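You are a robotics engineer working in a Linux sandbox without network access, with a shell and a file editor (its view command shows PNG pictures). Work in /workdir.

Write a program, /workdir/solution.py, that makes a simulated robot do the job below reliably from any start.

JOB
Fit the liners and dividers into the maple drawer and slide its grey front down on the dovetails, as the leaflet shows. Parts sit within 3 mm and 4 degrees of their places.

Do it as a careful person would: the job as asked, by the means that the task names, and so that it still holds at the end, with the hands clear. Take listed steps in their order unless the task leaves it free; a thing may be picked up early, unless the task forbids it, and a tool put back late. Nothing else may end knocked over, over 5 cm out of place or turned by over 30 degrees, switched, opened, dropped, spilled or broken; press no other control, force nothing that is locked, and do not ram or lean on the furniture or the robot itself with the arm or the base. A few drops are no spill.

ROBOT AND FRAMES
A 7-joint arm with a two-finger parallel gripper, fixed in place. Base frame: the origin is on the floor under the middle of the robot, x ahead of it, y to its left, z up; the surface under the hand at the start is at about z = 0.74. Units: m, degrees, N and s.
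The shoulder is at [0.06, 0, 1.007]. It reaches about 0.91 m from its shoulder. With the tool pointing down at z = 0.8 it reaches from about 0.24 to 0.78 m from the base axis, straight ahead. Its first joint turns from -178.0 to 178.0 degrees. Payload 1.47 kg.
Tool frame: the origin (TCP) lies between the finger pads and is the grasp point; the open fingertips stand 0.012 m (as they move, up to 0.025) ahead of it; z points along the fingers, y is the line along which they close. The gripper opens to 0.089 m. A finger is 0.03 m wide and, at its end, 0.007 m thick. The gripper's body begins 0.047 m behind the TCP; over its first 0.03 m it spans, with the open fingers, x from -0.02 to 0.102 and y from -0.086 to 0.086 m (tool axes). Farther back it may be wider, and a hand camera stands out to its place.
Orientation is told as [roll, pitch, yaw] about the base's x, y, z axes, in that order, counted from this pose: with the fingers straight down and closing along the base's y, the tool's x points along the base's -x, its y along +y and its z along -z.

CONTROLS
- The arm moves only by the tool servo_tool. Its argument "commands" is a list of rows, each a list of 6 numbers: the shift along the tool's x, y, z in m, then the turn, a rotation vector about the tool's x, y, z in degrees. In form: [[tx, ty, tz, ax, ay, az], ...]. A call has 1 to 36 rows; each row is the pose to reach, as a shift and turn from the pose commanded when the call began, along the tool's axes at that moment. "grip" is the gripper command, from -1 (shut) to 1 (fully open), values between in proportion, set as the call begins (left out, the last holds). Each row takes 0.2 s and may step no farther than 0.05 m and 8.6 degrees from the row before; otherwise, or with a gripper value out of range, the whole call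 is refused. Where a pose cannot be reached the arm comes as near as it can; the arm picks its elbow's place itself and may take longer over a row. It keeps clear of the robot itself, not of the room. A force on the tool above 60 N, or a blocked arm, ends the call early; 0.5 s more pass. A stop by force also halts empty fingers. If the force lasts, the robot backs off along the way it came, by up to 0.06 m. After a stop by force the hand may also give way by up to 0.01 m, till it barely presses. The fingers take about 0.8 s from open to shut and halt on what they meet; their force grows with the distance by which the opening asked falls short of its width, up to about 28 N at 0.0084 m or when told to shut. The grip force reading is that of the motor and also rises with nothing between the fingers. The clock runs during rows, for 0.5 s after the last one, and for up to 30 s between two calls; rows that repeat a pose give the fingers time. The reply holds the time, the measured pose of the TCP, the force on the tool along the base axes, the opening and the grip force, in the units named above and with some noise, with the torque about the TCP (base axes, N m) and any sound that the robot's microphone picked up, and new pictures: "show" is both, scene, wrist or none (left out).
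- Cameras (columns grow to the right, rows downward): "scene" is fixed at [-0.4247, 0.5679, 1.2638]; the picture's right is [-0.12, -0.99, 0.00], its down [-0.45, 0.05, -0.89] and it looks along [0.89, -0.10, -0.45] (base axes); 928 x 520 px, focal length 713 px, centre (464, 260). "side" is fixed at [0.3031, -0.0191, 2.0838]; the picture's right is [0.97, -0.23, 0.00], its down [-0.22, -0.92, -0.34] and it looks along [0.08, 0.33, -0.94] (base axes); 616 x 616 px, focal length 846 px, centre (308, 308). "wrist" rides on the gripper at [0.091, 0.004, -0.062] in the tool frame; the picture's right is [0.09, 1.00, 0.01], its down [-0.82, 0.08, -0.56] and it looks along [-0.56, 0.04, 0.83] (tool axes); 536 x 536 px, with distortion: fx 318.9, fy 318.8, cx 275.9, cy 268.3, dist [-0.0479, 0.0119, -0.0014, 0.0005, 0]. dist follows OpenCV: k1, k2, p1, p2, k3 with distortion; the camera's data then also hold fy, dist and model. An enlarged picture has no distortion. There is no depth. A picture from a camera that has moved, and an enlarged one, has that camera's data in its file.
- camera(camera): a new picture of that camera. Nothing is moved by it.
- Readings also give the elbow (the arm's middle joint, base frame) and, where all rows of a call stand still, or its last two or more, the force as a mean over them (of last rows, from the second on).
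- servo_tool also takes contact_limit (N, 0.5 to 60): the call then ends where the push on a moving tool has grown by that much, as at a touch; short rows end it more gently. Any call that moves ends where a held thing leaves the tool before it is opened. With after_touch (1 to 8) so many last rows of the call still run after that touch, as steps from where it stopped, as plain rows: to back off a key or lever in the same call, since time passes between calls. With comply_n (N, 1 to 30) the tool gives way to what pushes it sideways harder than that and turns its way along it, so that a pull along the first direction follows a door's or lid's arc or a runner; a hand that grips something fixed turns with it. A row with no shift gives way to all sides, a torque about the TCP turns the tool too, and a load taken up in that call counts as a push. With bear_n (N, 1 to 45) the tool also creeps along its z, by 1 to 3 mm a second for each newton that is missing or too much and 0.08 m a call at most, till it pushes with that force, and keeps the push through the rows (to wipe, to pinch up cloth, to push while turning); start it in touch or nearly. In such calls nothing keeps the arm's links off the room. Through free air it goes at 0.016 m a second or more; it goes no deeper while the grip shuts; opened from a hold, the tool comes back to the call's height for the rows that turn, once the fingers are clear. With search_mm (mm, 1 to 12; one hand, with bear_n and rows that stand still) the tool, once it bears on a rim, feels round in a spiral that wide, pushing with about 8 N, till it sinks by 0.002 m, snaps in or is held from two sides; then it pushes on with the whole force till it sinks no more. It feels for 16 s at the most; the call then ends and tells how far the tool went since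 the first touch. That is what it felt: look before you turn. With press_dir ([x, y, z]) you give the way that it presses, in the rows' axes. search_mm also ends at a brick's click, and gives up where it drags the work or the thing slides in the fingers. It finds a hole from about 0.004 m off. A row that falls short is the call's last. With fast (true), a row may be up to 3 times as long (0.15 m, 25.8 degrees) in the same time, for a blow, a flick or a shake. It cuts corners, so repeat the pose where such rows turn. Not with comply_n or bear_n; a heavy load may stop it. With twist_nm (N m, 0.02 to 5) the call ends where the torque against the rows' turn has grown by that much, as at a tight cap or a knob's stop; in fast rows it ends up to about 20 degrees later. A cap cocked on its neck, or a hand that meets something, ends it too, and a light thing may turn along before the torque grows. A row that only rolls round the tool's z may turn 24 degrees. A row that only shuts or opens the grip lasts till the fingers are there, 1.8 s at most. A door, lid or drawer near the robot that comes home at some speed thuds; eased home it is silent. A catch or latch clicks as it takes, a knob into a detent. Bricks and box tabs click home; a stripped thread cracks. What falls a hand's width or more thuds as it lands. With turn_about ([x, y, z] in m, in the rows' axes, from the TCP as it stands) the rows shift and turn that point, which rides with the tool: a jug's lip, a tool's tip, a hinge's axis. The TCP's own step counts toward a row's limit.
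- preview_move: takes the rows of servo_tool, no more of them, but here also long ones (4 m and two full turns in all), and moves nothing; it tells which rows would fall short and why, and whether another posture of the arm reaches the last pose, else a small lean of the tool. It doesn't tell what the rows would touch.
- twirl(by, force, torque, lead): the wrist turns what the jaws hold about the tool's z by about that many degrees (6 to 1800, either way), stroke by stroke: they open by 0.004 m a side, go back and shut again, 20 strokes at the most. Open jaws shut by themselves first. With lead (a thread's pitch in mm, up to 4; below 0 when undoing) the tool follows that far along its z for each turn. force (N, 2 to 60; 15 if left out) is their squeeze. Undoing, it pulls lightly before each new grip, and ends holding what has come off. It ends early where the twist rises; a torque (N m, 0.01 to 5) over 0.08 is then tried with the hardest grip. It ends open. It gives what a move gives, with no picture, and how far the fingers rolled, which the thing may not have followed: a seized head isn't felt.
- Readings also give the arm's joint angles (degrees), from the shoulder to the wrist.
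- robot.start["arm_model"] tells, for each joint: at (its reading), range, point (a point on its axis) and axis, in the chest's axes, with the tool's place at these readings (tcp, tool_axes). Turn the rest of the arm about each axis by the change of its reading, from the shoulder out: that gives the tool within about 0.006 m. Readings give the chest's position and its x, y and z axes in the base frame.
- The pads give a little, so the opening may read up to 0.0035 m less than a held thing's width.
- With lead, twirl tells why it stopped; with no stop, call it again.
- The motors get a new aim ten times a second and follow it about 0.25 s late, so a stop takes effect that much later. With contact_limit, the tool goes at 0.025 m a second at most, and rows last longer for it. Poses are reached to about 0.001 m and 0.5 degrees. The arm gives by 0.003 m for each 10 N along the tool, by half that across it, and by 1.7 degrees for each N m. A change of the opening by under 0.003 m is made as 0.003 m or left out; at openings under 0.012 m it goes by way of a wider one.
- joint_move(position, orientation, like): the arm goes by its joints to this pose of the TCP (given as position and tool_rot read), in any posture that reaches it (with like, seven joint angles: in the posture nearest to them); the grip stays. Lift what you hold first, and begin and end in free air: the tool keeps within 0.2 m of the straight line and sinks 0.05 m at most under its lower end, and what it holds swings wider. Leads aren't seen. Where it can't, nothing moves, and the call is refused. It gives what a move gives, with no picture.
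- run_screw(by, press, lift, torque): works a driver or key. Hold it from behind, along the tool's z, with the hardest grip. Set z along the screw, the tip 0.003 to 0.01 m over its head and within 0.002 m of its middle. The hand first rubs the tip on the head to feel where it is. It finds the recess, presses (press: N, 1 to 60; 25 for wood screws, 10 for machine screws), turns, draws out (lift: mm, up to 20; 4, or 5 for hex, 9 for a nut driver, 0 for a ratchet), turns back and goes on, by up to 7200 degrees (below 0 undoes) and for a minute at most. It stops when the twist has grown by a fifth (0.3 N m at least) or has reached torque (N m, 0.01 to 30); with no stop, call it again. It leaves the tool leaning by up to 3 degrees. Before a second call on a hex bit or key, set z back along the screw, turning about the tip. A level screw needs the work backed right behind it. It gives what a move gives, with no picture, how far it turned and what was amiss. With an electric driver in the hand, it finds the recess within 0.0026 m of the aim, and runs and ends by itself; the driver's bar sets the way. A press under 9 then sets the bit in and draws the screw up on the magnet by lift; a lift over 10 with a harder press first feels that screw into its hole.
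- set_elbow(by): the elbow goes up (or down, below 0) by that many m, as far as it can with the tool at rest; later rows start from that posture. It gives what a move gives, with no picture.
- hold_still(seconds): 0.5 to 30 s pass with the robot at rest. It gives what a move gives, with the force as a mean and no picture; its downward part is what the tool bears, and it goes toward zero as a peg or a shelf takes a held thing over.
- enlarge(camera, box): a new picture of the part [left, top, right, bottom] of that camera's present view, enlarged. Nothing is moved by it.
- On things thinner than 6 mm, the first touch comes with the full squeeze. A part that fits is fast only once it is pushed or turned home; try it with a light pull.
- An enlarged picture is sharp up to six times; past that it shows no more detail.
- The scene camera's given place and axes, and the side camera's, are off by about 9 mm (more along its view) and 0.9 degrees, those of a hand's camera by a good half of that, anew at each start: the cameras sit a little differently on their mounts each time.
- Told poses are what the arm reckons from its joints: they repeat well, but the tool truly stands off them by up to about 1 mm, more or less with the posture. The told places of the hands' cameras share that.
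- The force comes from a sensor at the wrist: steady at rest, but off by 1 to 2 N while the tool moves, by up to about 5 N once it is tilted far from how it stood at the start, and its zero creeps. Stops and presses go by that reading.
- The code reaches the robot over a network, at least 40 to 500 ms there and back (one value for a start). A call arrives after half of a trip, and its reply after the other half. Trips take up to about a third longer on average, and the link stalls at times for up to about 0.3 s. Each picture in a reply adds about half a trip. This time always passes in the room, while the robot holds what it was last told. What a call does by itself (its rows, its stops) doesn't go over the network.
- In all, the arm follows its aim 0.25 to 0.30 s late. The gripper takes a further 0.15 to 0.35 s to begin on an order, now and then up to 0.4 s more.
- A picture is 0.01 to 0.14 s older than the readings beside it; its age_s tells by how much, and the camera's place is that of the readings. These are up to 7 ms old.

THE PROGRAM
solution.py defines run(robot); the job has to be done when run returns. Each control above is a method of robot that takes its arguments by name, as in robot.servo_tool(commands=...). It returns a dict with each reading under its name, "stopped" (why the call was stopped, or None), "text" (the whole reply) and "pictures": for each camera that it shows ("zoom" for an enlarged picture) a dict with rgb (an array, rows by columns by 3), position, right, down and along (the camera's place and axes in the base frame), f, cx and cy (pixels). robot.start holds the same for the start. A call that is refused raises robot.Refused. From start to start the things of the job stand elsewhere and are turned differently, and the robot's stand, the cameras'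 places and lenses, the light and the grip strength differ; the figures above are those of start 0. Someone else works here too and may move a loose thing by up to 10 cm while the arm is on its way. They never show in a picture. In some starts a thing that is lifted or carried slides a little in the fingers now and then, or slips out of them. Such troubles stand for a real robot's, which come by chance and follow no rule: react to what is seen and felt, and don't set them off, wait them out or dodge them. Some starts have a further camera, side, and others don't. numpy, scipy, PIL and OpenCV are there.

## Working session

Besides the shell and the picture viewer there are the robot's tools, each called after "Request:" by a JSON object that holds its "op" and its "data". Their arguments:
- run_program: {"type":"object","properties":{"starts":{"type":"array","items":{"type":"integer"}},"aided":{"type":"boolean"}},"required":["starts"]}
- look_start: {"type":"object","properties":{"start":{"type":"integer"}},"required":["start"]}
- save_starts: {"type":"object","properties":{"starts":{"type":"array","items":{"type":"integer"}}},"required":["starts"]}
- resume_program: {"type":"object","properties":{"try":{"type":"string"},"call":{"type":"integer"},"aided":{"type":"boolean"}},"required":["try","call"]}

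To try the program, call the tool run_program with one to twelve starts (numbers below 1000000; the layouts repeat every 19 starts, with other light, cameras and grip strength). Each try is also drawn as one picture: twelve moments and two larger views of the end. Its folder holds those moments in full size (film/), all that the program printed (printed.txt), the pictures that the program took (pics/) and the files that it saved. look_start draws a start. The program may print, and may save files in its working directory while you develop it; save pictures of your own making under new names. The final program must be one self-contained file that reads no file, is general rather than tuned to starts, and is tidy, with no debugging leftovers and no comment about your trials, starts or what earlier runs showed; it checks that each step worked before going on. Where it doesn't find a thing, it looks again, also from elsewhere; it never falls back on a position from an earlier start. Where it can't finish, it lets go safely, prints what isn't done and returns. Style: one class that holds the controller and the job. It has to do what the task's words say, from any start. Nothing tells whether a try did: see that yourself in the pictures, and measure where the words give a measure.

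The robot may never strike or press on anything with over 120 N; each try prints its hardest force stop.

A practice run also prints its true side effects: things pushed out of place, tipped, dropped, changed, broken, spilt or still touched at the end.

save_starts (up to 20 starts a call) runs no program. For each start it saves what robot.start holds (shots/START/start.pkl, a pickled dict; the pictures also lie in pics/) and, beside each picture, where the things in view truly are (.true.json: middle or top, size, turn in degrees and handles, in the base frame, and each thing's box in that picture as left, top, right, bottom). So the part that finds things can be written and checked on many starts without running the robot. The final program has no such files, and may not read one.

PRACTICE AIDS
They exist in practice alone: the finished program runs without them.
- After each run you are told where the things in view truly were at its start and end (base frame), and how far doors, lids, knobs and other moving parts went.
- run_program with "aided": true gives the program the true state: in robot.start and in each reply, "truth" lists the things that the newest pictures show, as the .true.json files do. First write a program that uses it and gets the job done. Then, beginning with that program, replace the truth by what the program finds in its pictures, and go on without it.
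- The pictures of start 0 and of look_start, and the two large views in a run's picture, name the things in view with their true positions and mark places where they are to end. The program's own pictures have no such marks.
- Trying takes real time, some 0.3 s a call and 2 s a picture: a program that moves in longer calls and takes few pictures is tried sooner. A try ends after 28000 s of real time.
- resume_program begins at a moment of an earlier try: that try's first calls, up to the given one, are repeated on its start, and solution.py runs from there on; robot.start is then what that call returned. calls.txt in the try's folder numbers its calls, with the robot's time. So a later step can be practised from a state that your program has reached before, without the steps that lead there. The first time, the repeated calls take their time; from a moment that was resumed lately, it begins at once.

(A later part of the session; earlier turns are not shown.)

```bash
cd /workdir; cat dev/p2_vision.py dev/p3_survey.py
```

```text
    # Seeing

    @staticmethod
    def describe(picture):
        told = shift(*(1000 * np.array(picture["position"])))
        axes = np.array([picture["right"], picture["down"], picture["along"]]).T
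        told[:3, :3] = Rotation.from_matrix(axes).as_matrix()
        return SimpleNamespace(
            told=told, focal=np.array([picture["f"], picture.get("fy", picture["f"])]),
            centre=np.array([picture["cx"], picture["cy"]]) - 0.5,
            dist=np.array(picture.get("dist", np.zeros(5)), float),
            size=np.array(picture["rgb"].shape[1::-1]), image=picture["rgb"].astype(np.float32))

    def hidden_by_hand(self, rays):
        """Which rays of the hand camera end on the fingers."""
        camera = self.mount @ self.correction
        rays = rays @ camera[:3, :3].T
        spare = 1.5 if self.calibrated else 8.0
        hidden = np.zeros(rays.shape[:-1], bool)
        for x, y, top, tip in FINGER_BOXES:
            for side in (1, -1):
                near, far = side * (self.opening / 2 - spare), side * (self.opening / 2 + y + spare)
                hidden |= ray_hits(camera[:3, 3], rays, (-x - spare, near, top),
                                   (x + spare, far, tip + spare))
        return hidden

    def go_to_see(self, place, points):
        """Takes the camera to a place, turned so that it sees as many of the points as it can."""
        def cost(pose):
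            joints, awkward = self.posture(pose)
            rays = apply(inv(pose @ self.mount @ self.correction), points)
            seen = pixels(self.lens, rays)
            lost = ((seen < 12) | (seen > self.lens.size - 12)).any(axis=1) | self.hidden_by_hand(rays)
            return awkward + 60 * lost.mean() + np.abs(joints - self.joints).max() / 60
        poses = [self.viewpoint(place, heading(place) + side, lean)
                 for side in range(-160, 161, 20) for lean in (0, 12, 24)]
        return any(self.swing(pose) for pose in sorted(poses, key=cost)[:3])

    def develop(self, picture):
        """A picture of the hand camera, with the fingers blanked out."""
        shot = self.describe(picture)
        shot.tool = shot.told @ inv(self.mount)
        grid = np.stack(np.meshgrid(*(np.arange(1.5, n, 4) for n in shot.size)), axis=-1)
        flat = ((grid - shot.centre) / shot.focal).reshape(-1, 1, 2)
        flat = cv2.undistortPoints(flat, np.eye(3), shot.dist).reshape(grid.shape)
        hidden = self.hidden_by_hand(np.dstack([flat, np.ones(grid.shape[:2])]))
        hidden = cv2.resize(hidden.astype(np.float32), tuple(int(n) for n in shot.size)) > 0
        if not self.calibrated:
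            hidden &= cv2.erode(shot.image.max(axis=2), np.ones((7, 7))) < 60
        shot.image[hidden] = np.nan
        return shot

    def snap(self):
        """Lets the arm come to rest and takes a picture with the hand camera."""
        self.rows([self.aim], show="wrist")
        picture = self.reply["pictures"]["wrist"]
        self.mounts.append(inv(self.tool) @ self.describe(picture).told)
        spread = [untwist(inv(self.mounts[0]) @ mount) for mount in self.mounts[:16]]
        self.mount = self.mounts[0] @ twist(np.mean(spread, axis=0))
        return self.develop(picture)

    def zoom(self, points):
        """An enlarged picture of the part of the hand camera's view that holds these points."""
        seen = pixels(self.lens, apply(inv(self.tool @ self.mount @ self.correction), points))
        low, high = (np.clip(bound, 0, self.lens.size) for bound in (seen.min(0), seen.max(0)))
        span = int(np.clip((high - low).max(), self.lens.size.min() / 6, self.lens.size.min()))
        corner = np.clip((low + high - span) / 2, 0, self.lens.size - span).astype(int)
        reply = self.robot.enlarge(camera="wrist", box=np.r_[corner, corner + span].tolist())
        return self.develop(reply["pictures"]["zoom"])

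    def colours(self, shot, points):
        """The colours at points in the base frame, not a number where they can't be seen."""
        seen = pixels(shot, apply(inv(shot.told @ self.correction), points)).astype(np.float32)
        flat = seen.reshape(-1, seen.shape[-2], 2)
        found = cv2.remap(shot.image, flat, None, cv2.INTER_CUBIC, borderValue=(np.nan,) * 3)
        return np.maximum(found, 0).reshape(seen.shape[:-1] + (3,))

    def plan_view(self, shot, frame, half, cell):
        """A picture laid onto the xy plane of a frame: rows along y, columns along x."""
        x, y = np.meshgrid(*(cell * np.arange(-n, n + 1) for n in half))
        return self.colours(shot, apply(frame, np.dstack([x, y, 0 * x])))

    def edge_maps(self, shots, frame, half, cell):
        """How clearly (0 to 1) the shots show an edge across x and across y in a plane."""
        total, count = 0.0, 0.0
        for shot in shots:
            view = cv2.GaussianBlur(np.log(self.plan_view(shot, frame, half, cell) + 20), (3, 3), 0.7)
            slope = np.array([np.linalg.norm(cv2.Sobel(view, -1, dx, 1 - dx), axis=2) / 8
                              for dx in (1, 0)])
            slope = np.maximum(slope - 0.5 * slope[::-1], 0)
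            total = total + np.nan_to_num(slope / (slope + 0.05))
            count = count + np.isfinite(slope)
        return ((total + 0.05) / (count + 0.25)).astype(np.float32)

    @staticmethod
    def outline_scores(maps, edges, reach, cell):
        """The mean clearness of edges that lie along x or y, for each shift within reach."""
        middle = np.array(maps.shape[:0:-1]) // 2
        total, weight = 0.0, 0.0
        for a, b in edges[:, :, :2] / cell:
            along = int(abs(b[1] - a[1]) > abs(b[0] - a[0]))
            length = int(abs(b - a)[along]) // 2 * 2 + 1
            x, y = middle + np.round((a + b) / 2).astype(int)
            pad = np.array([length // 2, 0])[::1 - 2 * along]
            (left, top), (right, low) = (x, y) - reach - pad, (x, y) + reach + pad + 1
            mean = cv2.blur(maps[1 - along, top:low, left:right], tuple(int(n) for n in 2 * pad + 1))
            mean = mean[pad[1]:mean.shape[0] - pad[1], pad[0]:mean.shape[1] - pad[0]]
            total, weight = total + np.sqrt(length) * mean, weight + np.sqrt(length)
        return total / weight

    def search(self, shots, edges, frame, reach, turns, cell, scales=None, count=1):
        """Matches of an outline in the plane of a frame, best first: score, pose and scale."""
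        scales = [self.scale] if scales is None else scales
        reach = np.ceil(np.broadcast_to(reach, 2) / cell).astype(int)
        half = reach + (np.abs(edges[..., :2]).max(axis=(0, 1)) * max(scales) / cell).astype(int) + 4
        matches = []
        for angle in turns:
            maps = self.edge_maps(shots, frame @ turn(z=angle), half, cell)
            for scale in scales:
                scores = self.outline_scores(maps, edges * scale, reach, cell)
                if cell < 2:
                    scores -= 0.7 * self.outline_scores(maps, inner_lines(edges) * scale, reach, cell)
                for _ in range(count):
                    _, score, _, spot = cv2.minMaxLoc(scores)
                    matches.append((score, frame @ turn(z=angle) @ shift(*((spot - reach) * cell)), scale))
                    extent = half - reach
                    cv2.rectangle(scores, (spot - extent).tolist(), (spot + extent).tolist(), -1.0, -1)
        return sorted(matches, key=lambda match: -match[0])

    def trace(self, shot, pieces, reach):
        """Finds pieces of edge near where they are expected: which ones, and a ray to each."""
        camera = shot.told @ self.correction
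        middle, along = pieces.mean(axis=1), pieces[:, 1] - pieces[:, 0]
        sight = middle - camera[:3, 3]
        across = np.cross(along, sight)
        pixel = np.maximum(sight @ camera[:3, 2], 10.0) / shot.focal[0]
        across *= (pixel / np.linalg.norm(across, axis=1))[:, None]
        limit = np.clip(reach / pixel, 1.5, 40.0)
        steps = np.arange(-np.ceil(limit.max()) - 3, np.ceil(limit.max()) + 3.1, 0.5)
        points = (middle[:, None, None] + np.linspace(-0.5, 0.5, 9)[:, None, None] * along[:, None, None]
                  + steps[:, None] * across[:, None, None])
        profile = self.colours(shot, points).mean(axis=1)
        slope = np.linalg.norm(gaussian_filter1d(profile, 1.4, axis=1, order=1, truncate=3), axis=2)
        within = np.abs(steps) <= limit[:, None]
        whole = ~(np.isnan(slope) & within).any(axis=1)
        slope = np.nan_to_num(slope)
        peaks = within & (slope > np.roll(slope, 1, 1)) & (slope >= np.roll(slope, -1, 1))
        merit = peaks * np.sqrt(slope) * (1 - 0.6 * (steps / limit[:, None]) ** 2)
        at, row = merit.argmax(axis=1).clip(1, len(steps) - 2), np.arange(len(pieces))
        before, peak, after = (slope[row, at + k] for k in (-1, 0, 1))
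        offset = steps[at] + 0.25 * (before - after) / np.minimum(before - 2 * peak + after, -1e-6)
        found = whole & (merit.max(axis=1) > 0) & (peak > 1.5)
        rays = apply(inv(camera), middle + offset[:, None] * across)
        return found, rays / np.linalg.norm(rays, axis=1)[:, None], whole

    @staticmethod
    def misses(shot, camera, pieces, rays):
        """By how many pixels rays pass their pieces of edge."""
        ends = apply(inv(camera), pieces)
        normal = np.cross(ends[:, 0], ends[:, 1])
        return shot.focal[0] * (normal * rays).sum(axis=1) / np.linalg.norm(normal, axis=1)

    def refine(self, shots, edges, pose, slack, reaches=(2.0, 1.2), screens=()):
        """Fits a pose to the edges seen.  Gives it with the share of visible edges that agree.

        slack says how far the pose may be off along and about its own axes.  screens are
        parts, as kind and pose, that may stand in the way.
        """
        pieces = chop(edges, 14, 0.8) * self.scale
        slack = np.array(slack, float)

        def misses(x):
            placed = apply(pose @ twist(x * slack), pieces)
            return np.concatenate([0.3 * x] + [
                self.misses(shot, shot.told @ self.correction, placed[found], rays[found])
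                for shot, (found, rays) in zip(shots, traces)])

        x, visible = np.zeros(6), 0
        for reach in reaches:
            placed, traces, visible = apply(pose @ twist(x * slack), pieces), [], 0
            for shot in shots:
                found, rays, whole = self.trace(shot, placed, reach)
                whole &= ~self.screened(shot, placed, screens).any(axis=1)
                traces.append((found & whole, rays))
                visible += whole.sum()
            fit = least_squares(misses, x, loss="cauchy", f_scale=0.4 * reach)
            x = fit.x
        return pose @ twist(x * slack), (np.abs(fit.fun[6:]) < 1.2).sum() / max(visible, 6)

    def box(self, kind):
        """The low and high corner of a part in its own frame."""
        length, thickness, height = self.scale * np.array(SIZES[kind])
        return np.array([-length / 2, -thickness / 2, -height]), np.array([length / 2, thickness / 2, 0])

    def screened(self, shot, points, screens):
        """Which points lie behind one of these parts in a shot."""
        hidden = np.zeros(points.shape[:-1], bool)
        for kind, pose in screens:
            eye = (inv(pose) @ shot.told @ self.correction)[:3, 3]
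            low, high = self.box(kind)
            hidden |= ray_hits(eye, apply(inv(pose), points) - eye, low - 1.5, high + 1.5, 1.0)
        return hidden

    # Finding the kit

    def find_shell(self):
        """Looks down from high up, first where the scene camera points, then to either side."""
        scene = self.describe(self.robot.start["pictures"]["scene"]).told
        rim_height = 740.0 + SHELL_HEIGHT
        focus = scene[:3, 3] + scene[:3, 2] * (rim_height - scene[2, 3]) / scene[2, 2]
        for swing in (0, 35, -35, 70, -70, 15, -15, 105, -105):
            bearing = heading(focus) + swing
            if not self.swing(self.viewpoint(apply(turn(z=bearing), [640, 0, rim_height + 470]), bearing, 8)):
                continue
            shot = self.snap()
            frame = turn(z=bearing) @ shift(500, 0, rim_height)
            _, pose, _ = self.search([shot], rim_edges(), frame, (220, 320), np.arange(0, 180, 3), 3.0,
                                     np.arange(0.91, 1.1, 0.02))[0]
            score, self.shell, self.scale = self.match_rim(shot, pose, (0, 90))
            print('shell', score, untwist(self.shell), self.scale)
            if score > 0.3:
                return shot
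        raise RuntimeError("the drawer shell was not found")

    def match_rim(self, shot, pose, quarters=(0,)):
        turns = np.add.outer(quarters, np.arange(-2.1, 2.2, 0.7)).ravel()
        return self.search([shot], rim_edges(), pose, 32, turns, 1.2, np.arange(0.87, 1.12, 0.008))[0]

    def calibrate(self):
        """Views the rim from all round, to learn the camera's true seat and the shell's pose."""
        centre, shots = self.shell[:3, 3], []
        for side, out, across, height, lean in ((0, 90, 0, 440, 5), (125, 90, 0, 290, 0), (85, 10, 0, 290, 30),
                                                (45, 95, 20, 270, 0), (0, 60, 0, 210, 12), (-45, 95, -20, 270, 0),
                                                (-85, 10, 0, 290, 30), (-125, 90, 0, 290, 0)):
            bearing = heading(centre) + side
            pose = self.viewpoint(centre + apply(turn(z=bearing), [out, across, height]), bearing, lean)
            if self.swing(pose):
                shots.append(self.snap())
            else:
                print('refused', side, self.posture(pose))
        self.solve_camera(shots)
        self.orient_shell(shots)
        return shots

    def solve_camera(self, shots):
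        corners = sides(rectangle(SHELL_X, SHELL_Y))[:, 0]
        matches = max(([self.match_rim(shot, self.shell, (quarter,)) for shot in shots] for quarter in (0, 90)),
                      key=lambda found: sum(match[0] for match in found))
        seen = [pixels(shot, apply(inv(shot.told @ self.correction) @ pose, corners * scale))
                for shot, (_, pose, scale) in zip(shots, matches)]

        def unpack(x):
            return twist(x[:6]), shift(*x[6:9]) @ turn(z=x[9]), x[10]

        def prior(x):
            return [x[:3] / 8, x[3:6] / 0.8]

        def corner_misses(x):
            correction, shell, scale = unpack(x)
            return np.concatenate(prior(x) + [
                (pixels(shot, apply(inv(shot.told @ correction) @ shell, corners * scale)) - at).ravel()
                for shot, at in zip(shots, seen)])

        def edge_misses(x):
            correction, shell, scale = unpack(x)
            return np.concatenate(prior(x) + [
                self.misses(shot, shot.told @ correction, apply(shell, pieces[found] * scale), rays[found])
                for shot, (found, rays, _) in zip(shots, traces)])

        x = np.r_[untwist(self.correction), self.shell[:3, 3], heading(matches[0][1][:3, 0]), 1.0]
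        fit = least_squares(corner_misses, x, loss="soft_l1", x_scale="jac")
        pieces = chop(rim_edges(), 20, 14)
        for reach in (3.0, 2.0, 1.5):
            self.correction, self.shell, self.scale = unpack(fit.x)
            traces = [self.trace(shot, apply(self.shell, pieces * self.scale), reach) for shot in shots]
            fit = least_squares(edge_misses, fit.x, loss="cauchy", f_scale=0.4, x_scale="jac")
        self.correction, self.shell, self.scale = unpack(fit.x)
        print('cal', np.round([m[0] for m in matches], 2), fit.x.round(3), len(fit.fun), np.median(np.abs(fit.fun)))
        self.calibrated = True

    def orient_shell(self, shots):
        """Turns the shell's frame so that the dovetails are at its front."""
        scores = []
        for frame in (self.shell, self.shell @ turn(z=180)):
            maps = self.edge_maps(shots, frame @ shift(z=-1.5), (200, 200), 0.75)
            ends = dovetail_edges() * self.scale
            beside = np.concatenate([ends + [dx, 0, 0] for dx in (-14, 14)])
            clearness = [self.outline_scores(maps, edges, np.array([0, 1]), 0.75) for edges in (ends, beside)]
            scores.append((clearness[0] - clearness[1]).max())
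        print('dovetails', np.round(scores, 2))
        self.shell = self.shell @ turn(z=180 * np.argmax(scores))

    def bench_frame(self, shots):
        """A frame at the shell whose x runs the way of the racked boards, away from the robot."""
        frame = shift(*self.shell[:3, 3]) @ turn(z=heading(self.shell[:3, 3]))
        frame = frame @ shift(z=RACK + (HEIGHT - SHELL_HEIGHT) * self.scale)
        x, y = np.meshgrid(2.0 * np.arange(-100, 101), 2.0 * np.arange(-200, 201))
        beside = (np.hypot(x, y) > 190) & (np.abs(x) < 0.6 * np.abs(y))
        votes = np.zeros(180)
        for shot in shots:
            view = np.log(self.plan_view(shot, frame, (100, 200), 2.0).mean(axis=2) + 20)
            view = cv2.GaussianBlur(view, (5, 5), 1.0)
            slope = np.nan_to_num(cv2.Scharr(view, -1, 1, 0) + 1j * cv2.Scharr(view, -1, 0, 1)) ** 2
            slope = (cv2.blur(slope.real, (9, 9)) + 1j * cv2.blur(slope.imag, (9, 9)))[beside]
            votes += np.histogram(wrap(2 * np.angle(slope, deg=True)) / 4, 180, (-45, 45),
                                  weights=np.sqrt(np.abs(slope)))[0]
        return frame @ turn(z=gaussian_filter1d(votes, 2, mode="wrap").argmax() / 2 - 44.75)

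    def identify(self, shots, pose, kind):
        """How well a board at about this pose matches a kind, and its pose as that kind."""
        turns = (0, 180) if kind != "cross divider" else (0,)
        return self.search(shots, outline(kind), pose, (30, 1), turns, 0.5)[0][:2]

    def sort_out(self, areas):
        """Finds the parts in areas, each given as its frame and its shots."""
        def places(edges, turns, wanted, taken=()):
            matches = [(score, pose, shots) for frame, shots in areas for score, pose, _ in
                       self.search(shots, edges, frame, (230 - edges.max(), 150), turns, 0.8, count=40)]
            found, taken = [], [(pose, 100) for _, pose, _ in taken]
            for _, pose, shots in sorted(matches, key=lambda match: -match[0]):
                apart = [np.abs((inv(other) @ pose)[:2, 3]) > (half + edges.max() - 5, 18) for other, half in taken]
                if len(found) < wanted and all(gap.any() for gap in apart):
                    found.append((pose, shots))
                    taken.append((pose, edges.max()))
            return found

        bar, named, table = sides(rectangle(100, THICK / 2))[::2], [], []
        for pose, shots in places(bar, np.arange(-2, 2.1, 0.5), len(BOARDS) + 4):
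            pose = self.refine(shots, bar, pose, (0, 2, 1, 0, 0, 1))[0]
            options = {kind: self.identify(shots, pose, kind) for kind in set(BOARDS)}
            best = max(options, key=lambda kind: options[kind][0])
            agree = self.refine(shots, outline(best), options[best][1], (2, 2, 2, 0, 0, 2))[1]
            named.append([(kind, options[kind][1], shots) for kind in BOARDS])
            table.append([options[kind][0] + agree for kind in BOARDS])
        found = [named[row][column] for row, column in zip(*linear_sum_assignment(table, maximize=True))]
        found += [("short divider", *place)
                  for place in places(outline("short divider"), np.arange(-4, 4.1, 2), 4, found)]
        top = (SIZES["front"][2] - HEIGHT) * self.scale
        fronts = [(*self.search(shots, outline("front"), frame @ shift(z=top - lower), (130, 150),
                                np.arange(-3, 3.1, 0.5), 1.2)[0][:2], shots)
                  for frame, shots in areas for lower in (0, RACK)]
        print('fronts', np.round([f[0] for f in fronts], 2), 'table', np.max(table, 1).round(2))
        found.append(("front", *max(fronts, key=lambda match: match[0])[1:]))
        parts = []
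        for kind, pose, shots in found:
            pose, agree = self.refine(shots, outline(kind), pose, (2, 2, 2, 0, 0, 2), (3.0, 2.0, 1.2))
            parts.append(SimpleNamespace(kind=kind, pose=pose, agree=agree, seat=None))
        return parts

    def survey(self):
        """Finds the shell and all parts."""
        self.move(shift(z=max(0, 1120 - self.aim[2, 3])) @ self.aim, grip=-0.9)
        overview = self.find_shell()
        self.bench = self.bench_frame([overview, self.calibrate()[0]]) @ shift(25)
        areas = []
        for side in (1, -1):
            frame, shots = self.bench @ shift(y=270 * side), []
            for x, y in ((-25, -70), (25, -15), (-25, 40), (25, 95)):
                if self.go_to_see(apply(frame, [x, side * y, 230]), apply(frame, lattice(150, 100))):
                    shots += [self.snap(), self.zoom(apply(frame, lattice(125, 100)))]
            areas.append((frame, shots))
        self.parts = self.sort_out(areas)
        front = self.parts[-1]
        front.pose = self.orient_front([shot for _, shots in areas for shot in shots], front.pose)

    def orient_front(self, shots, pose):
        """The front's pose, turned so that its black handle is at -y."""
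        def contrast(frame):
            bar = np.array([[(x + dx, *HANDLE[1:]) for x in np.linspace(-12, 12, 9)] for dx in (0, -45, 45)])
            points, ratios = apply(frame, bar * self.scale), []
            for shot in shots:
                light = np.log(self.colours(shot, points).mean(axis=(1, 2)) + 20)
                if np.isfinite(light).all() and not self.screened(shot, points, [("front", frame)]).any():
                    ratios.append(light[1:].min() - light[0])
            print('handle', np.round(ratios, 2))
            return np.mean(ratios) if ratios else 0.2
        return max((pose, pose @ turn(z=180)), key=contrast)
```

```bash
cd /workdir; cat dev/p4_job.py dev/tail_a.py dev/spy.py dev/off.py dev/build.sh
```

```text
    # Going about

    def overhead(self, pose):
        """The pose above at carrying height, moved toward the middle of the arm's reach if need be."""
        pose = shift(z=self.shell[2, 3] + 140 - pose[2, 3]) @ pose
        outward = np.r_[pose[:2, 3], 0] / np.linalg.norm(pose[:2, 3])
        step = shift(*(8 * np.sign(520 - pose[:3, 3] @ outward) * outward))
        for _ in range(12):
            if self.posture(pose)[1] < 40:
                break
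            pose = step @ pose
        return pose

    def rise(self):
        """Goes straight up till the hand and its load are clear of the kit, then to carrying height."""
        clear = self.shell[2, 3] + 85 - self.aim[2, 3]
        if clear > -50:
            self.move(shift(z=max(clear, 0)) @ self.aim, self.overhead(self.aim))

    def travel(self, pose, **options):
        """Goes over to a pose that lies above the kit."""
        self.rise()
        if not self.swing(self.overhead(pose)):
            raise RuntimeError("the arm could not get there")
        self.move(shift(z=max(self.shell[2, 3] + 85 - pose[2, 3], 0)) @ pose, pose, **options)

    def feel(self, pose):
        """Goes to a nearby pose and gives the force and torque at rest there."""
        self.rows([pose], rest=2)
        return self.wrench

    def lower(self, floor, zero, limit, pace):
        """Sinks to a height, or till the tool bears more than limit, and tells whether it does."""
        creep = 0
        while self.aim[2, 3] > floor + 0.01 and not self.lost():
            if creep:
                self.feel(shift(z=-0.4) @ self.aim)
                creep -= 1
            else:
                drop = min(self.aim[2, 3] - floor, 30 * pace)
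                creep = 0 if self.move(shift(z=-drop) @ self.aim, step=pace, contact_limit=limit) else 4
            print('     z %.1f' % (self.tool[2, 3] - floor), creep, (self.wrench - zero)[:3] @ self.tool[:3, :3], (self.wrench - zero)[3:] @ self.tool[:3, :3])
            if self.wrench[2] - zero[2] > 0.8 * limit:
                return not self.lost()
        return False

    def lost(self):
        return self.held is not None and self.opening < THICK / 2

    # Watching the drawer

    def fitted(self):
        return [part for part in self.parts if part.seat is not None]

    def free_edges(self, part):
        """The edges of a fitted part that neither a wall nor another part abuts."""
        edges = outline(part.kind)
        middle = edges.mean(axis=1)
        free = (np.abs(middle[:, 0]) < SIZES[part.kind][0] / 2 - 1) | (part.kind == "front")
        return edges[free & ((middle[:, 1] > 0) | ("liner" not in part.kind))]

    def drawer_edges(self):
        return np.concatenate([rim_edges()] + [apply(part.seat, self.free_edges(part) * self.scale) / self.scale
                                               for part in self.fitted()])

    def inspect(self):
        """Measures from above where the shell stands and where the fitted parts stand in it."""
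        self.rise()
        self.go_to_see(apply(self.shell, [0, 0, 250]), apply(self.shell, lattice(145, 135)))
        shots = [self.snap(), self.zoom(apply(self.shell, lattice(135, 125)))]
        before = self.shell
        self.shell, agree = self.refine(shots, rim_edges(), self.shell, (3, 3, 0, 0, 0, 2), (4.0, 2.0, 1.2))
        print('inspect', untwist(inv(before) @ self.shell)[[0, 1, 5]], round(agree, 2))
        for part in self.fitted():
            pose, agree = self.refine(shots, self.free_edges(part), self.shell @ part.seat, (1, 1, 0, 0, 0, 0.5))
            part.seat = inv(self.shell) @ pose
            print('   ', part.kind, untwist(inv(part.planned) @ part.seat)[[0, 1, 5]], round(agree, 2))

    def seat_for(self, kind, planned):
        """The planned seat, moved as the parts have moved whose grooves hold it."""
        crossings = []
        for part in self.fitted():
            other = inv(planned) @ part.planned
            half, other_half = self.box(kind)[1][0], self.box(part.kind)[1][0]
            if abs(other[1, 0]) > 0.9 and abs(other[0, 3]) < half + THICK and abs(other[1, 3]) < other_half:
                point = [other[0, 3], 0, 0]
                moved = apply(inv(planned) @ part.seat @ inv(other), point) - point
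                crossings.append((point[0], *moved[:2]))
        if not crossings:
            return planned
        at, along, across = np.transpose(crossings)
        slope = np.polyfit(at, across, 1)[0]
        across = across - slope * at
        return planned @ shift((along.max() + along.min()) / 2, (across.max() + across.min()) / 2) @ turn(z=np.degrees(slope))

    # Taking a part

    def crowded(self, part):
        """On which side of a part (1, -1 or 0 for none) the tall front leaves the hand no room."""
        front = self.parts[-1]
        x, y, _ = (inv(part.pose) @ front.pose)[:3, 3]
        return int(np.sign(y)) if part is not front and abs(y) < 65 and abs(x) < 190 else 0

    def choose(self, kind, seat):
        """A loose part of this kind, the tool's pose on it, and its seat the better way round."""
        offset = {"cross divider": LANE / 2 * self.scale, "short divider": 0, "front": 0}.get(kind, 26)
        flips = (0, 180) if kind in ("cross divider", "short divider") else (0,)
        options = []
        for part in self.parts:
            if part.kind == kind and part.seat is None:
                crowded = abs(self.crowded(part))
                depth = 11 if crowded else 23 if kind == "short divider" else 28
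                for way, flip, lean in product((0, 180), flips, (0,) if crowded else (0, 10, 20)):
                    hold = (turn(z=way) @ TOOL_DOWN @ shift(offset, 0, depth / 2) @ turn(y=lean)
                            @ shift(z=depth / 2 - FINGERTIP))
                    poses = part.pose @ hold, self.shell @ seat @ turn(z=flip) @ hold
                    cost = sum(self.posture(shift(z=up) @ pose)[1] for pose in poses for up in (0, 80))
                    options.append((cost + 2 * lean + 1000 * crowded, part, hold, seat @ turn(z=flip)))
        return min(options, key=lambda option: option[0])[1:]

    def locate(self, part):
        half = self.box(part.kind)[1][0]
        around = apply(part.pose, lattice(half + 30, 25))
        self.rise()
        self.go_to_see(apply(part.pose, [0, 0, 230]), around)
        shots = [self.snap()]
        score, pose, _ = self.search(shots, outline(part.kind), part.pose, (min(half, 40), 5), np.arange(-2, 2.1, 0.5), 0.5)[0]
        pose, agree = self.refine(shots, outline(part.kind), pose, (2, 2, 0, 0, 0, 2))
        print(' locate', untwist(inv(part.pose) @ pose)[[0, 1, 5]], round(score, 2), round(agree, 2))
        if score < 0.4 or agree < 0.7:
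            raise RuntimeError("not found")
        part.pose = pose

    def pick(self, part, hold):
        thickness = 2 * self.box(part.kind)[1][1]
        self.travel(shift(z=42) @ part.pose @ hold, grip=grip(thickness + 8))
        before = part.pose
        part.pose, agree = self.refine([self.snap()], outline(part.kind), part.pose, (0, 3, 0, 0, 0, 2), (3.0, 2.0, 1.2))
        print(' look', untwist(inv(before) @ part.pose)[[0, 1, 5]], round(agree, 2))
        zero, side, pose = self.wrench, self.crowded(part), part.pose
        if side:
            pose = part.pose @ shift(y=-side) @ turn(x=8 * side)
            self.move(shift(z=18) @ pose @ hold)
            self.move(shift(z=7) @ pose @ hold, step=1.5, contact_limit=5)
            pose = part.pose @ shift(y=-5 * side) @ turn(x=8 * side)
            self.move(shift(z=7) @ pose @ hold, step=1)
        if self.lower((pose @ hold)[2, 3], zero, 2, 0.5 if side else 3):
            self.feel(shift(z=1.5) @ self.aim)
        self.held = inv(self.aim) @ pose
        self.set_grip(0)
        shot = self.snap()
        print(' shut', self.opening, self.reply['grasp_force'], self.wrench - zero, untwist(self.held @ hold)[:3])
        self.sight_end(part, shot)
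        self.move(pose @ shift(z=25) @ inv(self.held), part.pose @ shift(0, -9 * side, 55) @ inv(self.held), step=4)
        if not self.lost():
            self.rise()
        return not self.lost()

    def sight_end(self, part, shot):
        """Measures how the held part lies lengthwise, by the outline of its near end."""
        (_, _, bottom), (half, _, _) = self.box(part.kind)
        eye = (inv(shot.tool @ self.held) @ shot.told @ self.correction)[:3, 3]
        z = bottom if abs(eye[0]) > half else 0
        end = np.array([[(np.sign(eye[0]) * half, y + dy, z) for dy in (-1.6, 1.6)] for y in (-2.4, -0.8, 0.8, 2.4)])
        pose, agree = self.refine([shot], end / self.scale, shot.tool @ self.held, (1, 0, 0, 0, 0, 0))
        print(' end', z, untwist(inv(shot.tool @ self.held) @ pose)[0].round(2), round(agree, 2), 'tool', untwist(inv(self.aim @ self.held) @ shot.tool @ self.held)[0].round(2))
        if agree > 0.45:
            self.held = inv(shot.tool) @ pose

    def insert(self, part, seat):
        entry = {"front": SHELL_HEIGHT, "side liner": HEIGHT + SUNK}.get(part.kind, HEIGHT) * self.scale
        half = self.box(part.kind)[1][0]

        def tool(up, offset=(0, 0, 0)):
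            return (self.shell @ seat @ shift(offset[0], offset[1], up) @ turn(z=np.degrees(offset[2] / half))
                    @ inv(self.held))
        self.travel(tool(entry + 28))
        before, shot = self.shell, self.snap()
        screens = [(part.kind, shift(z=-slid) @ shot.tool @ self.held) for slid in (0, 20)]
        self.shell, agree = self.refine([shot], self.drawer_edges(), self.shell, (2, 2, 0, 0, 0, 1), (2.5, 1.2), screens)
        print(' align', untwist(inv(before @ seat) @ self.shell @ seat)[[0, 1, 5]], round(agree, 2), self.opening)
        zero = self.feel(tool(entry + 26))
        rng = np.random.default_rng(0)
        gaps = rng.normal(size=(3000, 3)) * rng.choice([0.5, 1.2], (3000, 1)) * (1.3, 1, 0.6)
        belief = np.ones(len(gaps))

        def passes(offset, at):
            miss = offset - gaps
            along = miss[..., 0] * np.sign(at) if abs(at) > 0.7 and part.kind != "front" else np.abs(miss[..., 0])
            return expit((0.8 - along) / 0.15) * expit((0.7 - np.abs(miss[..., 1] + at * miss[..., 2])) / 0.15)

        for attempt in range(14):
            bears = (self.lower(tool(entry - 7)[2, 3], zero, 0.9, 0.6)
                     or self.lower(tool(-4)[2, 3], zero, 2.5, 0.8 if part.kind == "cross divider" else 1.5))
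            frame, load = self.shell @ seat, self.wrench - zero
            x, y, up, _, _, yaw = untwist(inv(frame) @ self.tool @ self.held)
            at = (inv(self.held)[0, 3] - 1000 * (load[3:] @ frame[:3, 1]) / max(load[2], 0.1)) / half
            print('  try %.2f %.2f %.2f up %.1f at %.2f' % (x, y, yaw, up, at), bears, self.opening)
            if not bears:
                raise RuntimeError("lost")
            if up < 22:
                break
            belief *= 1 - 0.95 * passes(np.array([x, y, np.radians(yaw) * half]), np.clip(at, -1, 1))
            trials = gaps[rng.choice(len(gaps), 150, p=belief / belief.sum()), None]
            offset = trials[np.argmax((passes(trials, -1) * passes(trials, 1)) @ belief), 0]
            self.rows([shift(z=3) @ self.aim, shift(z=3) @ self.aim, tool(up + 2.5, offset)], rest=1)
        else:
            raise RuntimeError("blocked")
        self.set_grip(2 * self.box(part.kind)[1][1] + 6)
        self.held = None
        self.move(shift(z=36) @ self.aim, step=12)

    def push_home(self, seat):
        """Slides a standing liner against its wall with the fingers' edges, low down."""
        face = self.shell @ seat @ shift(0, THICK / 2 * self.scale + 16, FINGERTIP - 1 - HEIGHT * self.scale)
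        home = self.easiest([face @ turn(z=way) @ TOOL_DOWN for way in (90, -90)])

        def tool(gap):
            return shift(*(gap * face[:3, 1])) @ home
        self.travel(shift(z=60) @ tool(26), grip=grip(60))
        self.move(tool(26), step=4, contact_limit=6)
        self.move(tool(2), tool(0), tool(-1.5), step=2)
        self.move(tool(8), step=4)

    def fit(self, kind, x, y, yaw):
        top = (SIZES["front"][2] - SHELL_HEIGHT if kind == "front" else -SUNK) * self.scale
        for _ in range(4):
            part, hold, planned = self.choose(kind, shift(x * self.scale, y * self.scale, top) @ turn(z=yaw))
            seat = self.seat_for(kind, planned)
            print('==', kind, untwist(inv(planned) @ seat)[[0, 1, 5]], 'from', untwist(inv(self.bench) @ part.pose)[[0, 1, 2, 5]])
            self.locate(part)
            if self.pick(part, hold):
                break
            print(' SLIPPED at', self.tool[2, 3] - (part.pose @ hold)[2, 3], self.reply['time'])
            self.held = None
        self.insert(part, seat @ shift(y=19 if "liner" in kind else 0))
        if "liner" in kind:
            self.push_home(planned)
        part.seat, part.planned = seat, planned
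        self.inspect()
def run(robot):
    spy = Spy(robot); j = spy.j = DrawerFitter(spy); t0 = time.time()
    try:
        j.survey()
        for step in STEPS:
            print('call', spy.n, 't', j.reply['time'], 'real', round(time.time() - t0))
            j.fit(*step)
    except Exception:
        print(traceback.format_exc()[-300:])
        print('call', spy.n, 't', j.reply['time'])
        j.held = None; p = j.tool[:3, 3].copy(); p[2] = j.shell[2, 3]
        if j.opening < 3 or j.opening > 12: j.rise(); j.go_to_see(p + [0, 0, 230], p + lattice(130, 130)); j.snap()


import pickle, time, os, builtins, traceback, copy
LOG = open('log.txt', 'w')
def print(*a): builtins.print(*a, file=LOG, flush=True)
np.set_printoptions(precision=2, suppress=True, linewidth=200)
def STATE(j): return copy.deepcopy({k: v for k, v in vars(j).items() if k not in ('robot', 'reply', 'lens', 'mounts')})
class Spy:
    def __init__(s, r): s._r = r; s.start = r.start; s.Refused = r.Refused; s.log = []; s.j = None; s.out = open('log.pkl', 'wb'); pickle.dump(r.start, s.out); s.n = 0
    def __getattr__(s, n):
        def f(**k):
            tag = '/'.join(fr.name for fr in traceback.extract_stack()[:-1] if hasattr(DrawerFitter, fr.name))
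            st = STATE(s.j) if s.j else None
            try: r = getattr(s._r, n)(**k)
            except s.Refused as e:
                print('REFUSED', tag, n, str(e)[:150]); pickle.dump((tag, n, k, None, st), s.out); s.n += 1; raise
            pickle.dump((tag, n, k, r, st), s.out); s.out.flush(); s.n += 1
            return r
        return f
import sys,time,glob; sys.path.insert(0,'/workdir/dev')
from util import *
from lib import *
from mont import mont
np.set_printoptions(precision=2,suppress=True,linewidth=200)
def load(run):
    D=pickle.load(open(f'/workdir/runs/{run}/log.pkl','rb'))
    j=DrawerFitter.__new__(DrawerFitter); vars(j).update(D['state']); j.robot=SimpleNamespace(start=D['start'])
    return j,D
def shots(j,D,tag,kind=('wrist','zoom')):
    out=[]
    for t,n,k,r in D['log']:
        if r and 'position' in r: j.read(r)
        if t==tag and r: out+=[j.develop(p) for c,p in r.get('pictures',{}).items() if c in kind]
    return out
def u8(a,g=1): return (255*(np.nan_to_num(a).clip(0,255)/255)**g).astype('uint8')
def truth_pose(t,s):
    P=shift(t['centre'][0]*1000,t['centre'][1]*1000,t['foot_top_z'][1]*1000)@turn(z=t['yaw'])
    if 'shell' in t['name']: P=P@shift(0,4.4*s)
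    if 'front' in t['name']: P=P@shift(0,13.6*s)
    return P
def load2(run):
    f=open(f'/workdir/runs/{run}/log.pkl','rb'); st=pickle.load(f); L=[]
    while True:
        try: L.append(pickle.load(f))
        except Exception: break
    return st,L
def at(st,L,n):
    """controller as it stood after call n"""
    j=DrawerFitter(SimpleNamespace(start=st)); vars(j).update(L[min(n+1,len(L)-1)][4]); return j
def pic(st,L,n):
    j=at(st,L,n); return j.develop(list(L[n][3]['pictures'].values())[0])
def calls(L,a=0,b=None):
    for n,(t,c,k,r,s) in list(enumerate(L))[a:b]:
        if r and 'position' in r: print(n,t.replace('/rows','').replace('fit/',''),len(k.get('commands',[])),'t',r['time'],'z',round(r['position'][2]*1000,1),'o',round(r['opening']*1000,1),'g',r['grasp_force'],'F',r.get('mean force',r['contact_force']),(r['stopped'] or '')[:90],r.get('sound',''))
        else: print(n,t,c)
def draw(j,shot,items,up=1,g=0.8):
    im=u8(shot.image,g); im=cv2.resize(im,None,fx=up,fy=up,interpolation=cv2.INTER_CUBIC)
    for edges,col in items:
        for a,b in chop(edges,2.0,0):
            p=(pixels(shot,apply(inv(shot.told@j.correction),a))+0.5)*up-0.5
            if np.abs(p).max()<5000: cv2.circle(im,tuple(np.round(p*16).astype(int).tolist()),12,col,-1,cv2.LINE_AA,4)
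    return im
#!/bin/bash
cd /workdir; cat dev/p[0-9]_*.py dev/spy.py dev/$1 > ${2:-solution.py}; cat dev/p[0-9]_*.py > dev/lib.py
```

```bash
cd /workdir; for s in 3 4 5 9 12; do echo "#### $s"; grep -v '^     z' runs/012_start$s/log.txt | grep -v '^    [a-z]' | awk '/== short/{p=1} p' ; done
```

```text
#### 3
== short divider [ 0.76 -0.53 -0.  ] from [ 132.54 -369.22   -0.69    2.01]
 locate [-0.53 -0.72 -1.2 ] 0.5 1.0
 look [0.   0.53 0.82] 1.0
 shut 9.6 20.6 [ 0.38 -0.13 -0.22  0.02  0.06  0.  ] [ 0.   -0.53  0.  ]
 end -47.88292793077029 -1.03 0.67 tool -0.2
 align [-0.05 -0.27 -0.02] 0.99 9.6
  try -0.28 0.01 0.01 up 43.1 at -1.03 True 9.6
  try 0.31 -0.08 0.01 up 44.6 at -0.55 True 9.6
  try 0.38 1.02 0.01 up -0.5 at -1.02 True 9.6
inspect [0.14 0.35 0.01] 1.0
call 367 t 802.9 real 1056
== short divider [ 0.94 -0.58  0.01] from [  55.29 -367.88    0.17   -0.46]
 locate [-20.24  -0.71  -1.28] 0.45 0.7
 look [0.   0.41 0.24] 0.57
 shut 9.6 20.9 [ 0.44  0.33  0.02 -0.06  0.07  0.  ] [ 0.   -0.41  0.  ]
 end -47.88292793077029 -0.0 0.0 tool -0.25
 align [-0.33 -0.26 -0.01] 0.97 9.6
  try 0.57 -0.14 0.12 up 49.7 at 2.08 True 9.6
  try -0.22 -0.02 0.12 up 49.6 at 1.58 True 9.6
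  try -0.64 -0.76 0.12 up 49.9 at 2.12 True 9.6
  try -0.56 0.44 0.62 up 49.8 at 1.69 True 9.6
  try -1.09 -0.38 -0.18 up 49.5 at 2.75 True 9.6
  try -0.46 0.43 0.82 up 49.6 at 2.44 True 9.6
  try -1.35 -0.04 0.82 up 49.7 at 2.40 True 9.6
  try -0.32 0.71 1.32 up 49.8 at 3.49 True 9.6
  try -0.54 -1.48 -1.28 up 49.8 at 1.61 True 9.6
  try -0.93 0.71 0.82 up 49.6 at 1.81 True 9.6
  try -1.63 -0.60 0.02 up 49.7 at 1.45 True 9.6
  try 0.77 1.86 0.52 up 49.6 at 3.11 True 9.6
  try -1.95 -0.65 0.52 up 49.8 at 1.54 True 9.6
  try -1.06 -1.60 -1.58 up 49.6 at 1.79 True 9.6
it(*step)
    ~~~~~^^^^^^^
  File "solution.py", line 913, in fit
    ~~~~~~~~~~~^^^^^^^^^^^^^^^^^^^^^^^^^^^^^^^^^^^^^^^^^^^^^^^^^^^^
  File "solution.py", line 885, in insert
RuntimeError: blocked

call 438 t 926.8
#### 4
== short divider [-0.51 -0.06  0.53] from [ -46.23 -352.51   -0.14   -0.11]
 locate [-20.12   0.75   0.44] 0.51 0.8
 look [-0.   -0.49 -0.09] 0.33
 shut 9.6 27.6 [ 0.07 -0.03  0.12 -0.01 -0.01  0.  ] [0.   0.49 0.  ]
 end -47.7788186758949 -0.0 0.0 tool 0.13
 align [ 0.29 -0.38 -0.05] 1.0 9.6
  try -0.35 -0.49 -0.03 up 55.7 at 1.57 True 9.6
  try 0.14 -0.34 -0.03 up 55.9 at 1.98 True 9.6
  try -0.04 0.02 0.47 up 55.7 at 2.41 True 9.6
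  try -0.18 0.28 0.47 up 55.6 at 1.96 True 9.6
  try -1.59 -0.92 -0.03 up 55.5 at 2.00 True 9.6
  try -1.62 0.42 0.57 up 55.7 at 1.94 True 9.6
  try -0.79 1.21 0.97 up 55.8 at 2.14 True 9.6
  try -1.83 -0.49 -0.13 up 55.8 at 3.73 True 9.6
  try -0.13 -2.40 -1.03 up 55.8 at 2.37 True 9.6
  try -1.63 -1.73 -1.53 up 55.8 at 1.88 True 9.6
  try 0.29 2.13 0.17 up 55.9 at 2.26 True 9.6
  try -3.08 -0.69 0.17 up 55.9 at 1.74 True 9.6
  try -1.36 0.56 0.77 up 55.8 at 2.20 True 9.6
  try -2.30 0.18 0.27 up 55.8 at 2.07 True 9.6
it(*step)
    ~~~~~^^^^^^^
  File "solution.py", line 913, in fit
    ~~~~~~~~~~~^^^^^^^^^^^^^^^^^^^^^^^^^^^^^^^^^^^^^^^^^^^^^^^^^^^^
  File "solution.py", line 885, in insert
RuntimeError: blocked

call 368 t 762.3
#### 5
== short divider [-0.8   0.6   0.24] from [ 128.71 -338.79   -0.53   -1.02]
 locate [0.03 0.56 0.72] 0.54 1.0
 look [-0.   -1.   -0.73] 0.88
 shut 9.2 28.0 [-0.15  0.04  0.26  0.02 -0.02  0.  ] [-0.  1.  0.]
 end -46.34026048123179 -0.25 0.5 tool -0.09
 align [ 0.6  -0.86 -0.03] 0.99 9.2
  try -0.11 -0.96 -0.11 up -0.4 at -1.30 True 9.2
inspect [ 0.93 -0.85  0.11] 1.0
call 309 t 704.8 real 881
== short divider [-0.59  0.08 -0.1 ] from [  55.2  -339.01    0.08   -0.02]
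 locate [ 0.41 -0.68  0.01] 0.49 0.9
 look [ 0.    0.29 -0.03] 0.88
 shut 9.2 27.6 [-0.16 -0.39 -0.01  0.05 -0.03  0.  ] [ 0.   -0.29  0.  ]
 end -46.34026048123179 -0.5 0.5 tool 0.0
 align [ 0.79 -0.55 -0.03] 0.99 9.2
  try -0.08 -0.44 -0.05 up -0.3 at 1.07 True 9.2
inspect [ 0.71 -0.46  0.02] 1.0
call 339 t 765.3 real 944
== short divider [ 0.22 -0.1  -0.17] from [ -23.45 -338.88    0.02   -0.06]
 locate [-21.01   1.21   0.31] 0.48 0.7
 look [0.   0.19 0.65] 0.43
 shut 9.2 28.2 [ 0.2  -0.02 -0.06 -0.01  0.04  0.  ] [ 0.   -0.19  0.  ]
 end -46.34026048123179 -0.0 0.0 tool -0.0
 align [ 0.04 -0.5  -0.06] 0.97 9.2
  try 0.16 -0.26 -0.16 up 46.5 at 0.76 True 9.2
  try -0.67 0.43 -0.16 up 46.4 at 1.07 True 9.2
  try -1.33 -0.21 -0.66 up 46.7 at 0.46 True 9.2
  try -1.11 1.07 0.84 up 46.5 at 1.86 True 9.2
  try -0.59 -0.69 -0.16 up 46.4 at 0.70 True 9.2
  try -0.58 -1.60 -0.16 up 46.6 at 1.20 True 9.2
  try -0.72 0.93 0.34 up 46.2 at 1.23 True 9.2
  try -2.40 0.30 1.04 up 46.1 at 1.00 True 9.2
  try -2.25 -0.32 -0.46 up 46.3 at 1.67 True 9.2
  try 0.13 2.35 0.54 up 46.0 at 0.33 True 9.2
  try -1.19 -1.84 -2.26 up 45.9 at 2.08 True 9.2
  try -2.13 -1.24 -1.06 up 45.9 at 0.59 True 9.2
  try 1.14 2.44 1.64 up 46.0 at 1.80 True 9.2
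  try -0.20 2.08 2.14 up 45.9 at 1.14 True 9.2
it(*step)
    ~~~~~^^^^^^^
  File "solution.py", line 913, in fit
    ~~~~~~~~~~~^^^^^^^^^^^^^^^^^^^^^^^^^^^^^^^^^^^^^^^^^^^^^^^^^^^^
  File "solution.py", line 885, in insert
RuntimeError: blocked

call 404 t 876.5
#### 9
== short divider [-0.4   0.19 -0.31] from [ 128.13 -360.86    0.14   -0.4 ]
 locate [-0.31  1.21  0.12] 0.57 1.0
 look [-0.   -0.96  0.25] 1.0
 shut 10.0 28.8 [-0.13 -0.15  0.24  0.01 -0.02 -0.01] [-0.    0.96  0.  ]
 end -49.37284297849568 -1.56 0.67 tool 0.49
 align [-0.28  0.2   0.01] 1.0 10.0
  try -0.03 -0.30 0.11 up -0.0 at 0.25 True 10.0
inspect [-0.64  0.33 -0.01] 1.0
call 430 t 914.4 real 1101
== short divider [ 0.34 -0.91  0.03] from [  43.64 -360.44    0.33   -0.03]
 locate [-0.75  0.33 -0.24] 0.54 0.9
 look [ 0.   -0.01 -0.05] 0.86
 shut 10.0 27.7 [ 0.01 -0.55 -0.01  0.04 -0.01  0.  ] [0.   0.01 0.  ]
 end -49.37284297849568 -0.5 0.5 tool 0.09
 align [0.2  0.04 0.02] 1.0 10.0
  try -0.31 0.01 -0.03 up -0.5 at 0.45 True 10.0
inspect [ 0.11 -0.09  0.  ] 1.0
call 465 t 988.0 real 1190
== short divider [ 0.32 -0.7  -0.27] from [ -40.47 -360.12    0.29   -0.1 ]
 locate [-0.02  0.16 -0.12] 0.53 1.0
 look [ 0.   -0.4  -0.16] 1.0
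 shut 10.0 28.4 [ 0.14 -0.31  0.2   0.06  0.02 -0.01] [0.  0.4 0. ]
 end -49.37284297849568 -0.66 0.5 tool 0.12
 align [-0.19 -0.05  0.01] 1.0 10.0
  try -0.30 -0.46 -0.06 up -0.2 at -1.05 True 10.0
inspect [ 0.02 -0.29  0.01] 0.99
call 505 t 1066.9 real 1284
== short divider [-0.07 -0.57  0.26] from [-124.86 -359.99    0.01    0.16]
 locate [ 0.48  0.64 -0.32] 0.57 1.0
 look [-0.   -2.32  4.57] 0.67
 shut 10.0 27.8 [ 0.65 -0.1  -0.38  0.05  0.1   0.  ] [0.   2.32 0.  ]
 end -49.37284297849568 -0.05 0.67 tool -0.7
 align [-0.06  0.75 -0.01] 1.0 10.0
  try -0.90 -0.83 -0.25 up 45.2 at 1.70 True 10.0
  try -0.35 -0.10 -0.25 up 45.3 at 4.03 True 10.0
  try -0.90 -0.43 0.35 up 45.1 at 0.66 True 10.0
  try -0.72 0.18 0.85 up 45.1 at -1.02 True 10.0
  try -0.45 0.39 0.35 up 46.0 at 1.09 True 10.0
  try -0.92 0.57 1.05 up 44.9 at 2.24 True 10.0
  try -0.59 1.19 0.55 up 44.9 at 0.17 True 10.0
  try -0.17 -1.78 -0.85 up 47.0 at 1.53 True 10.0
  try 0.23 1.23 0.85 up 48.0 at 5.51 True 10.0
  try -1.93 -0.90 1.35 up 49.0 at 6.18 True 10.0
  try -0.19 1.31 0.35 up 46.6 at 5.53 True 10.0
  try -1.92 -2.29 -0.35 up 45.1 at -0.30 True 10.0
  try -1.94 0.09 0.05 up 48.6 at 1.02 True 10.0
  try -0.42 1.70 0.35 up 46.0 at -0.37 True 10.0
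it(*step)
    ~~~~~^^^^^^^
  File "solution.py", line 913, in fit
    ~~~~~~~~~~~^^^^^^^^^^^^^^^^^^^^^^^^^^^^^^^^^^^^^^^^^^^^^^^^^^^^
  File "solution.py", line 885, in insert
RuntimeError: blocked

call 589 t 1214.2
#### 12
== short divider [-0.02  0.07  0.08] from [ 117.45 -341.68    0.38   -0.37]
 locate [ 0.09 -0.85 -0.09] 0.61 1.0
 look [ 0.    0.64 -0.22] 0.8
 shut 10.0 27.4 [ 0.06 -0.22  0.32  0.07 -0.01  0.  ] [ 0.   -0.64  0.  ]
 end -49.614031697540156 -0.22 0.67 tool -0.06
 SLIPPED at 48.31224725795448 904.0
== short divider [-0.02  0.07  0.08] from [ 117.54 -341.89    0.38   -0.68]
 locate [ 5.11  0.71 -0.97] 0.58 1.0
 look [ 0.   -0.79 -1.65] 1.0
 shut 10.0 26.9 [ 0.16 -0.03 -0.02 -0.03  0.04  0.  ] [0.   0.79 0.  ]
 end -49.614031697540156 -0.49 0.67 tool 0.32
 align [ 0.29 -0.41  0.01] 1.0 10.0
  try -0.80 -0.54 0.03 up 53.2 at -1.61 True 10.0
  try -0.46 0.10 -0.07 up 54.2 at -3.77 True 10.0
  try 1.05 -0.55 0.03 up 57.0 at 1.04 True 10.0
  try 0.33 -0.08 0.03 up 57.0 at 0.92 True 10.0
  try -0.56 0.53 -0.07 up 54.4 at -1.39 True 10.0
  try 1.29 0.00 0.53 up 56.8 at 1.26 True 10.0
  try 0.77 0.84 1.03 up 56.7 at 1.81 True 10.0
  try -1.16 -1.18 0.13 up 49.1 at -5.30 True 10.0
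  try -0.54 -1.12 -0.37 up 51.8 at -6.80 True 10.0
  try -1.02 1.65 -0.97 up 54.8 at 2.14 True 10.0
  try 0.33 -0.90 -1.37 up 56.7 at 1.24 True 10.0
  try -0.38 2.13 0.43 up 56.6 at 1.13 True 10.0
  try -1.56 1.18 -1.17 up 58.1 at -1.07 True 10.0
  try -0.80 -1.06 1.33 up 52.1 at 0.48 True 10.0
it(*step)
    ~~~~~^^^^^^^
  File "solution.py", line 913, in fit
    ~~~~~~~~~~~^^^^^^^^^^^^^^^^^^^^^^^^^^^^^^^^^^^^^^^^^^^^^^^^^^^^
  File "solution.py", line 885, in insert
RuntimeError: blocked

call 529 t 1074.2
```

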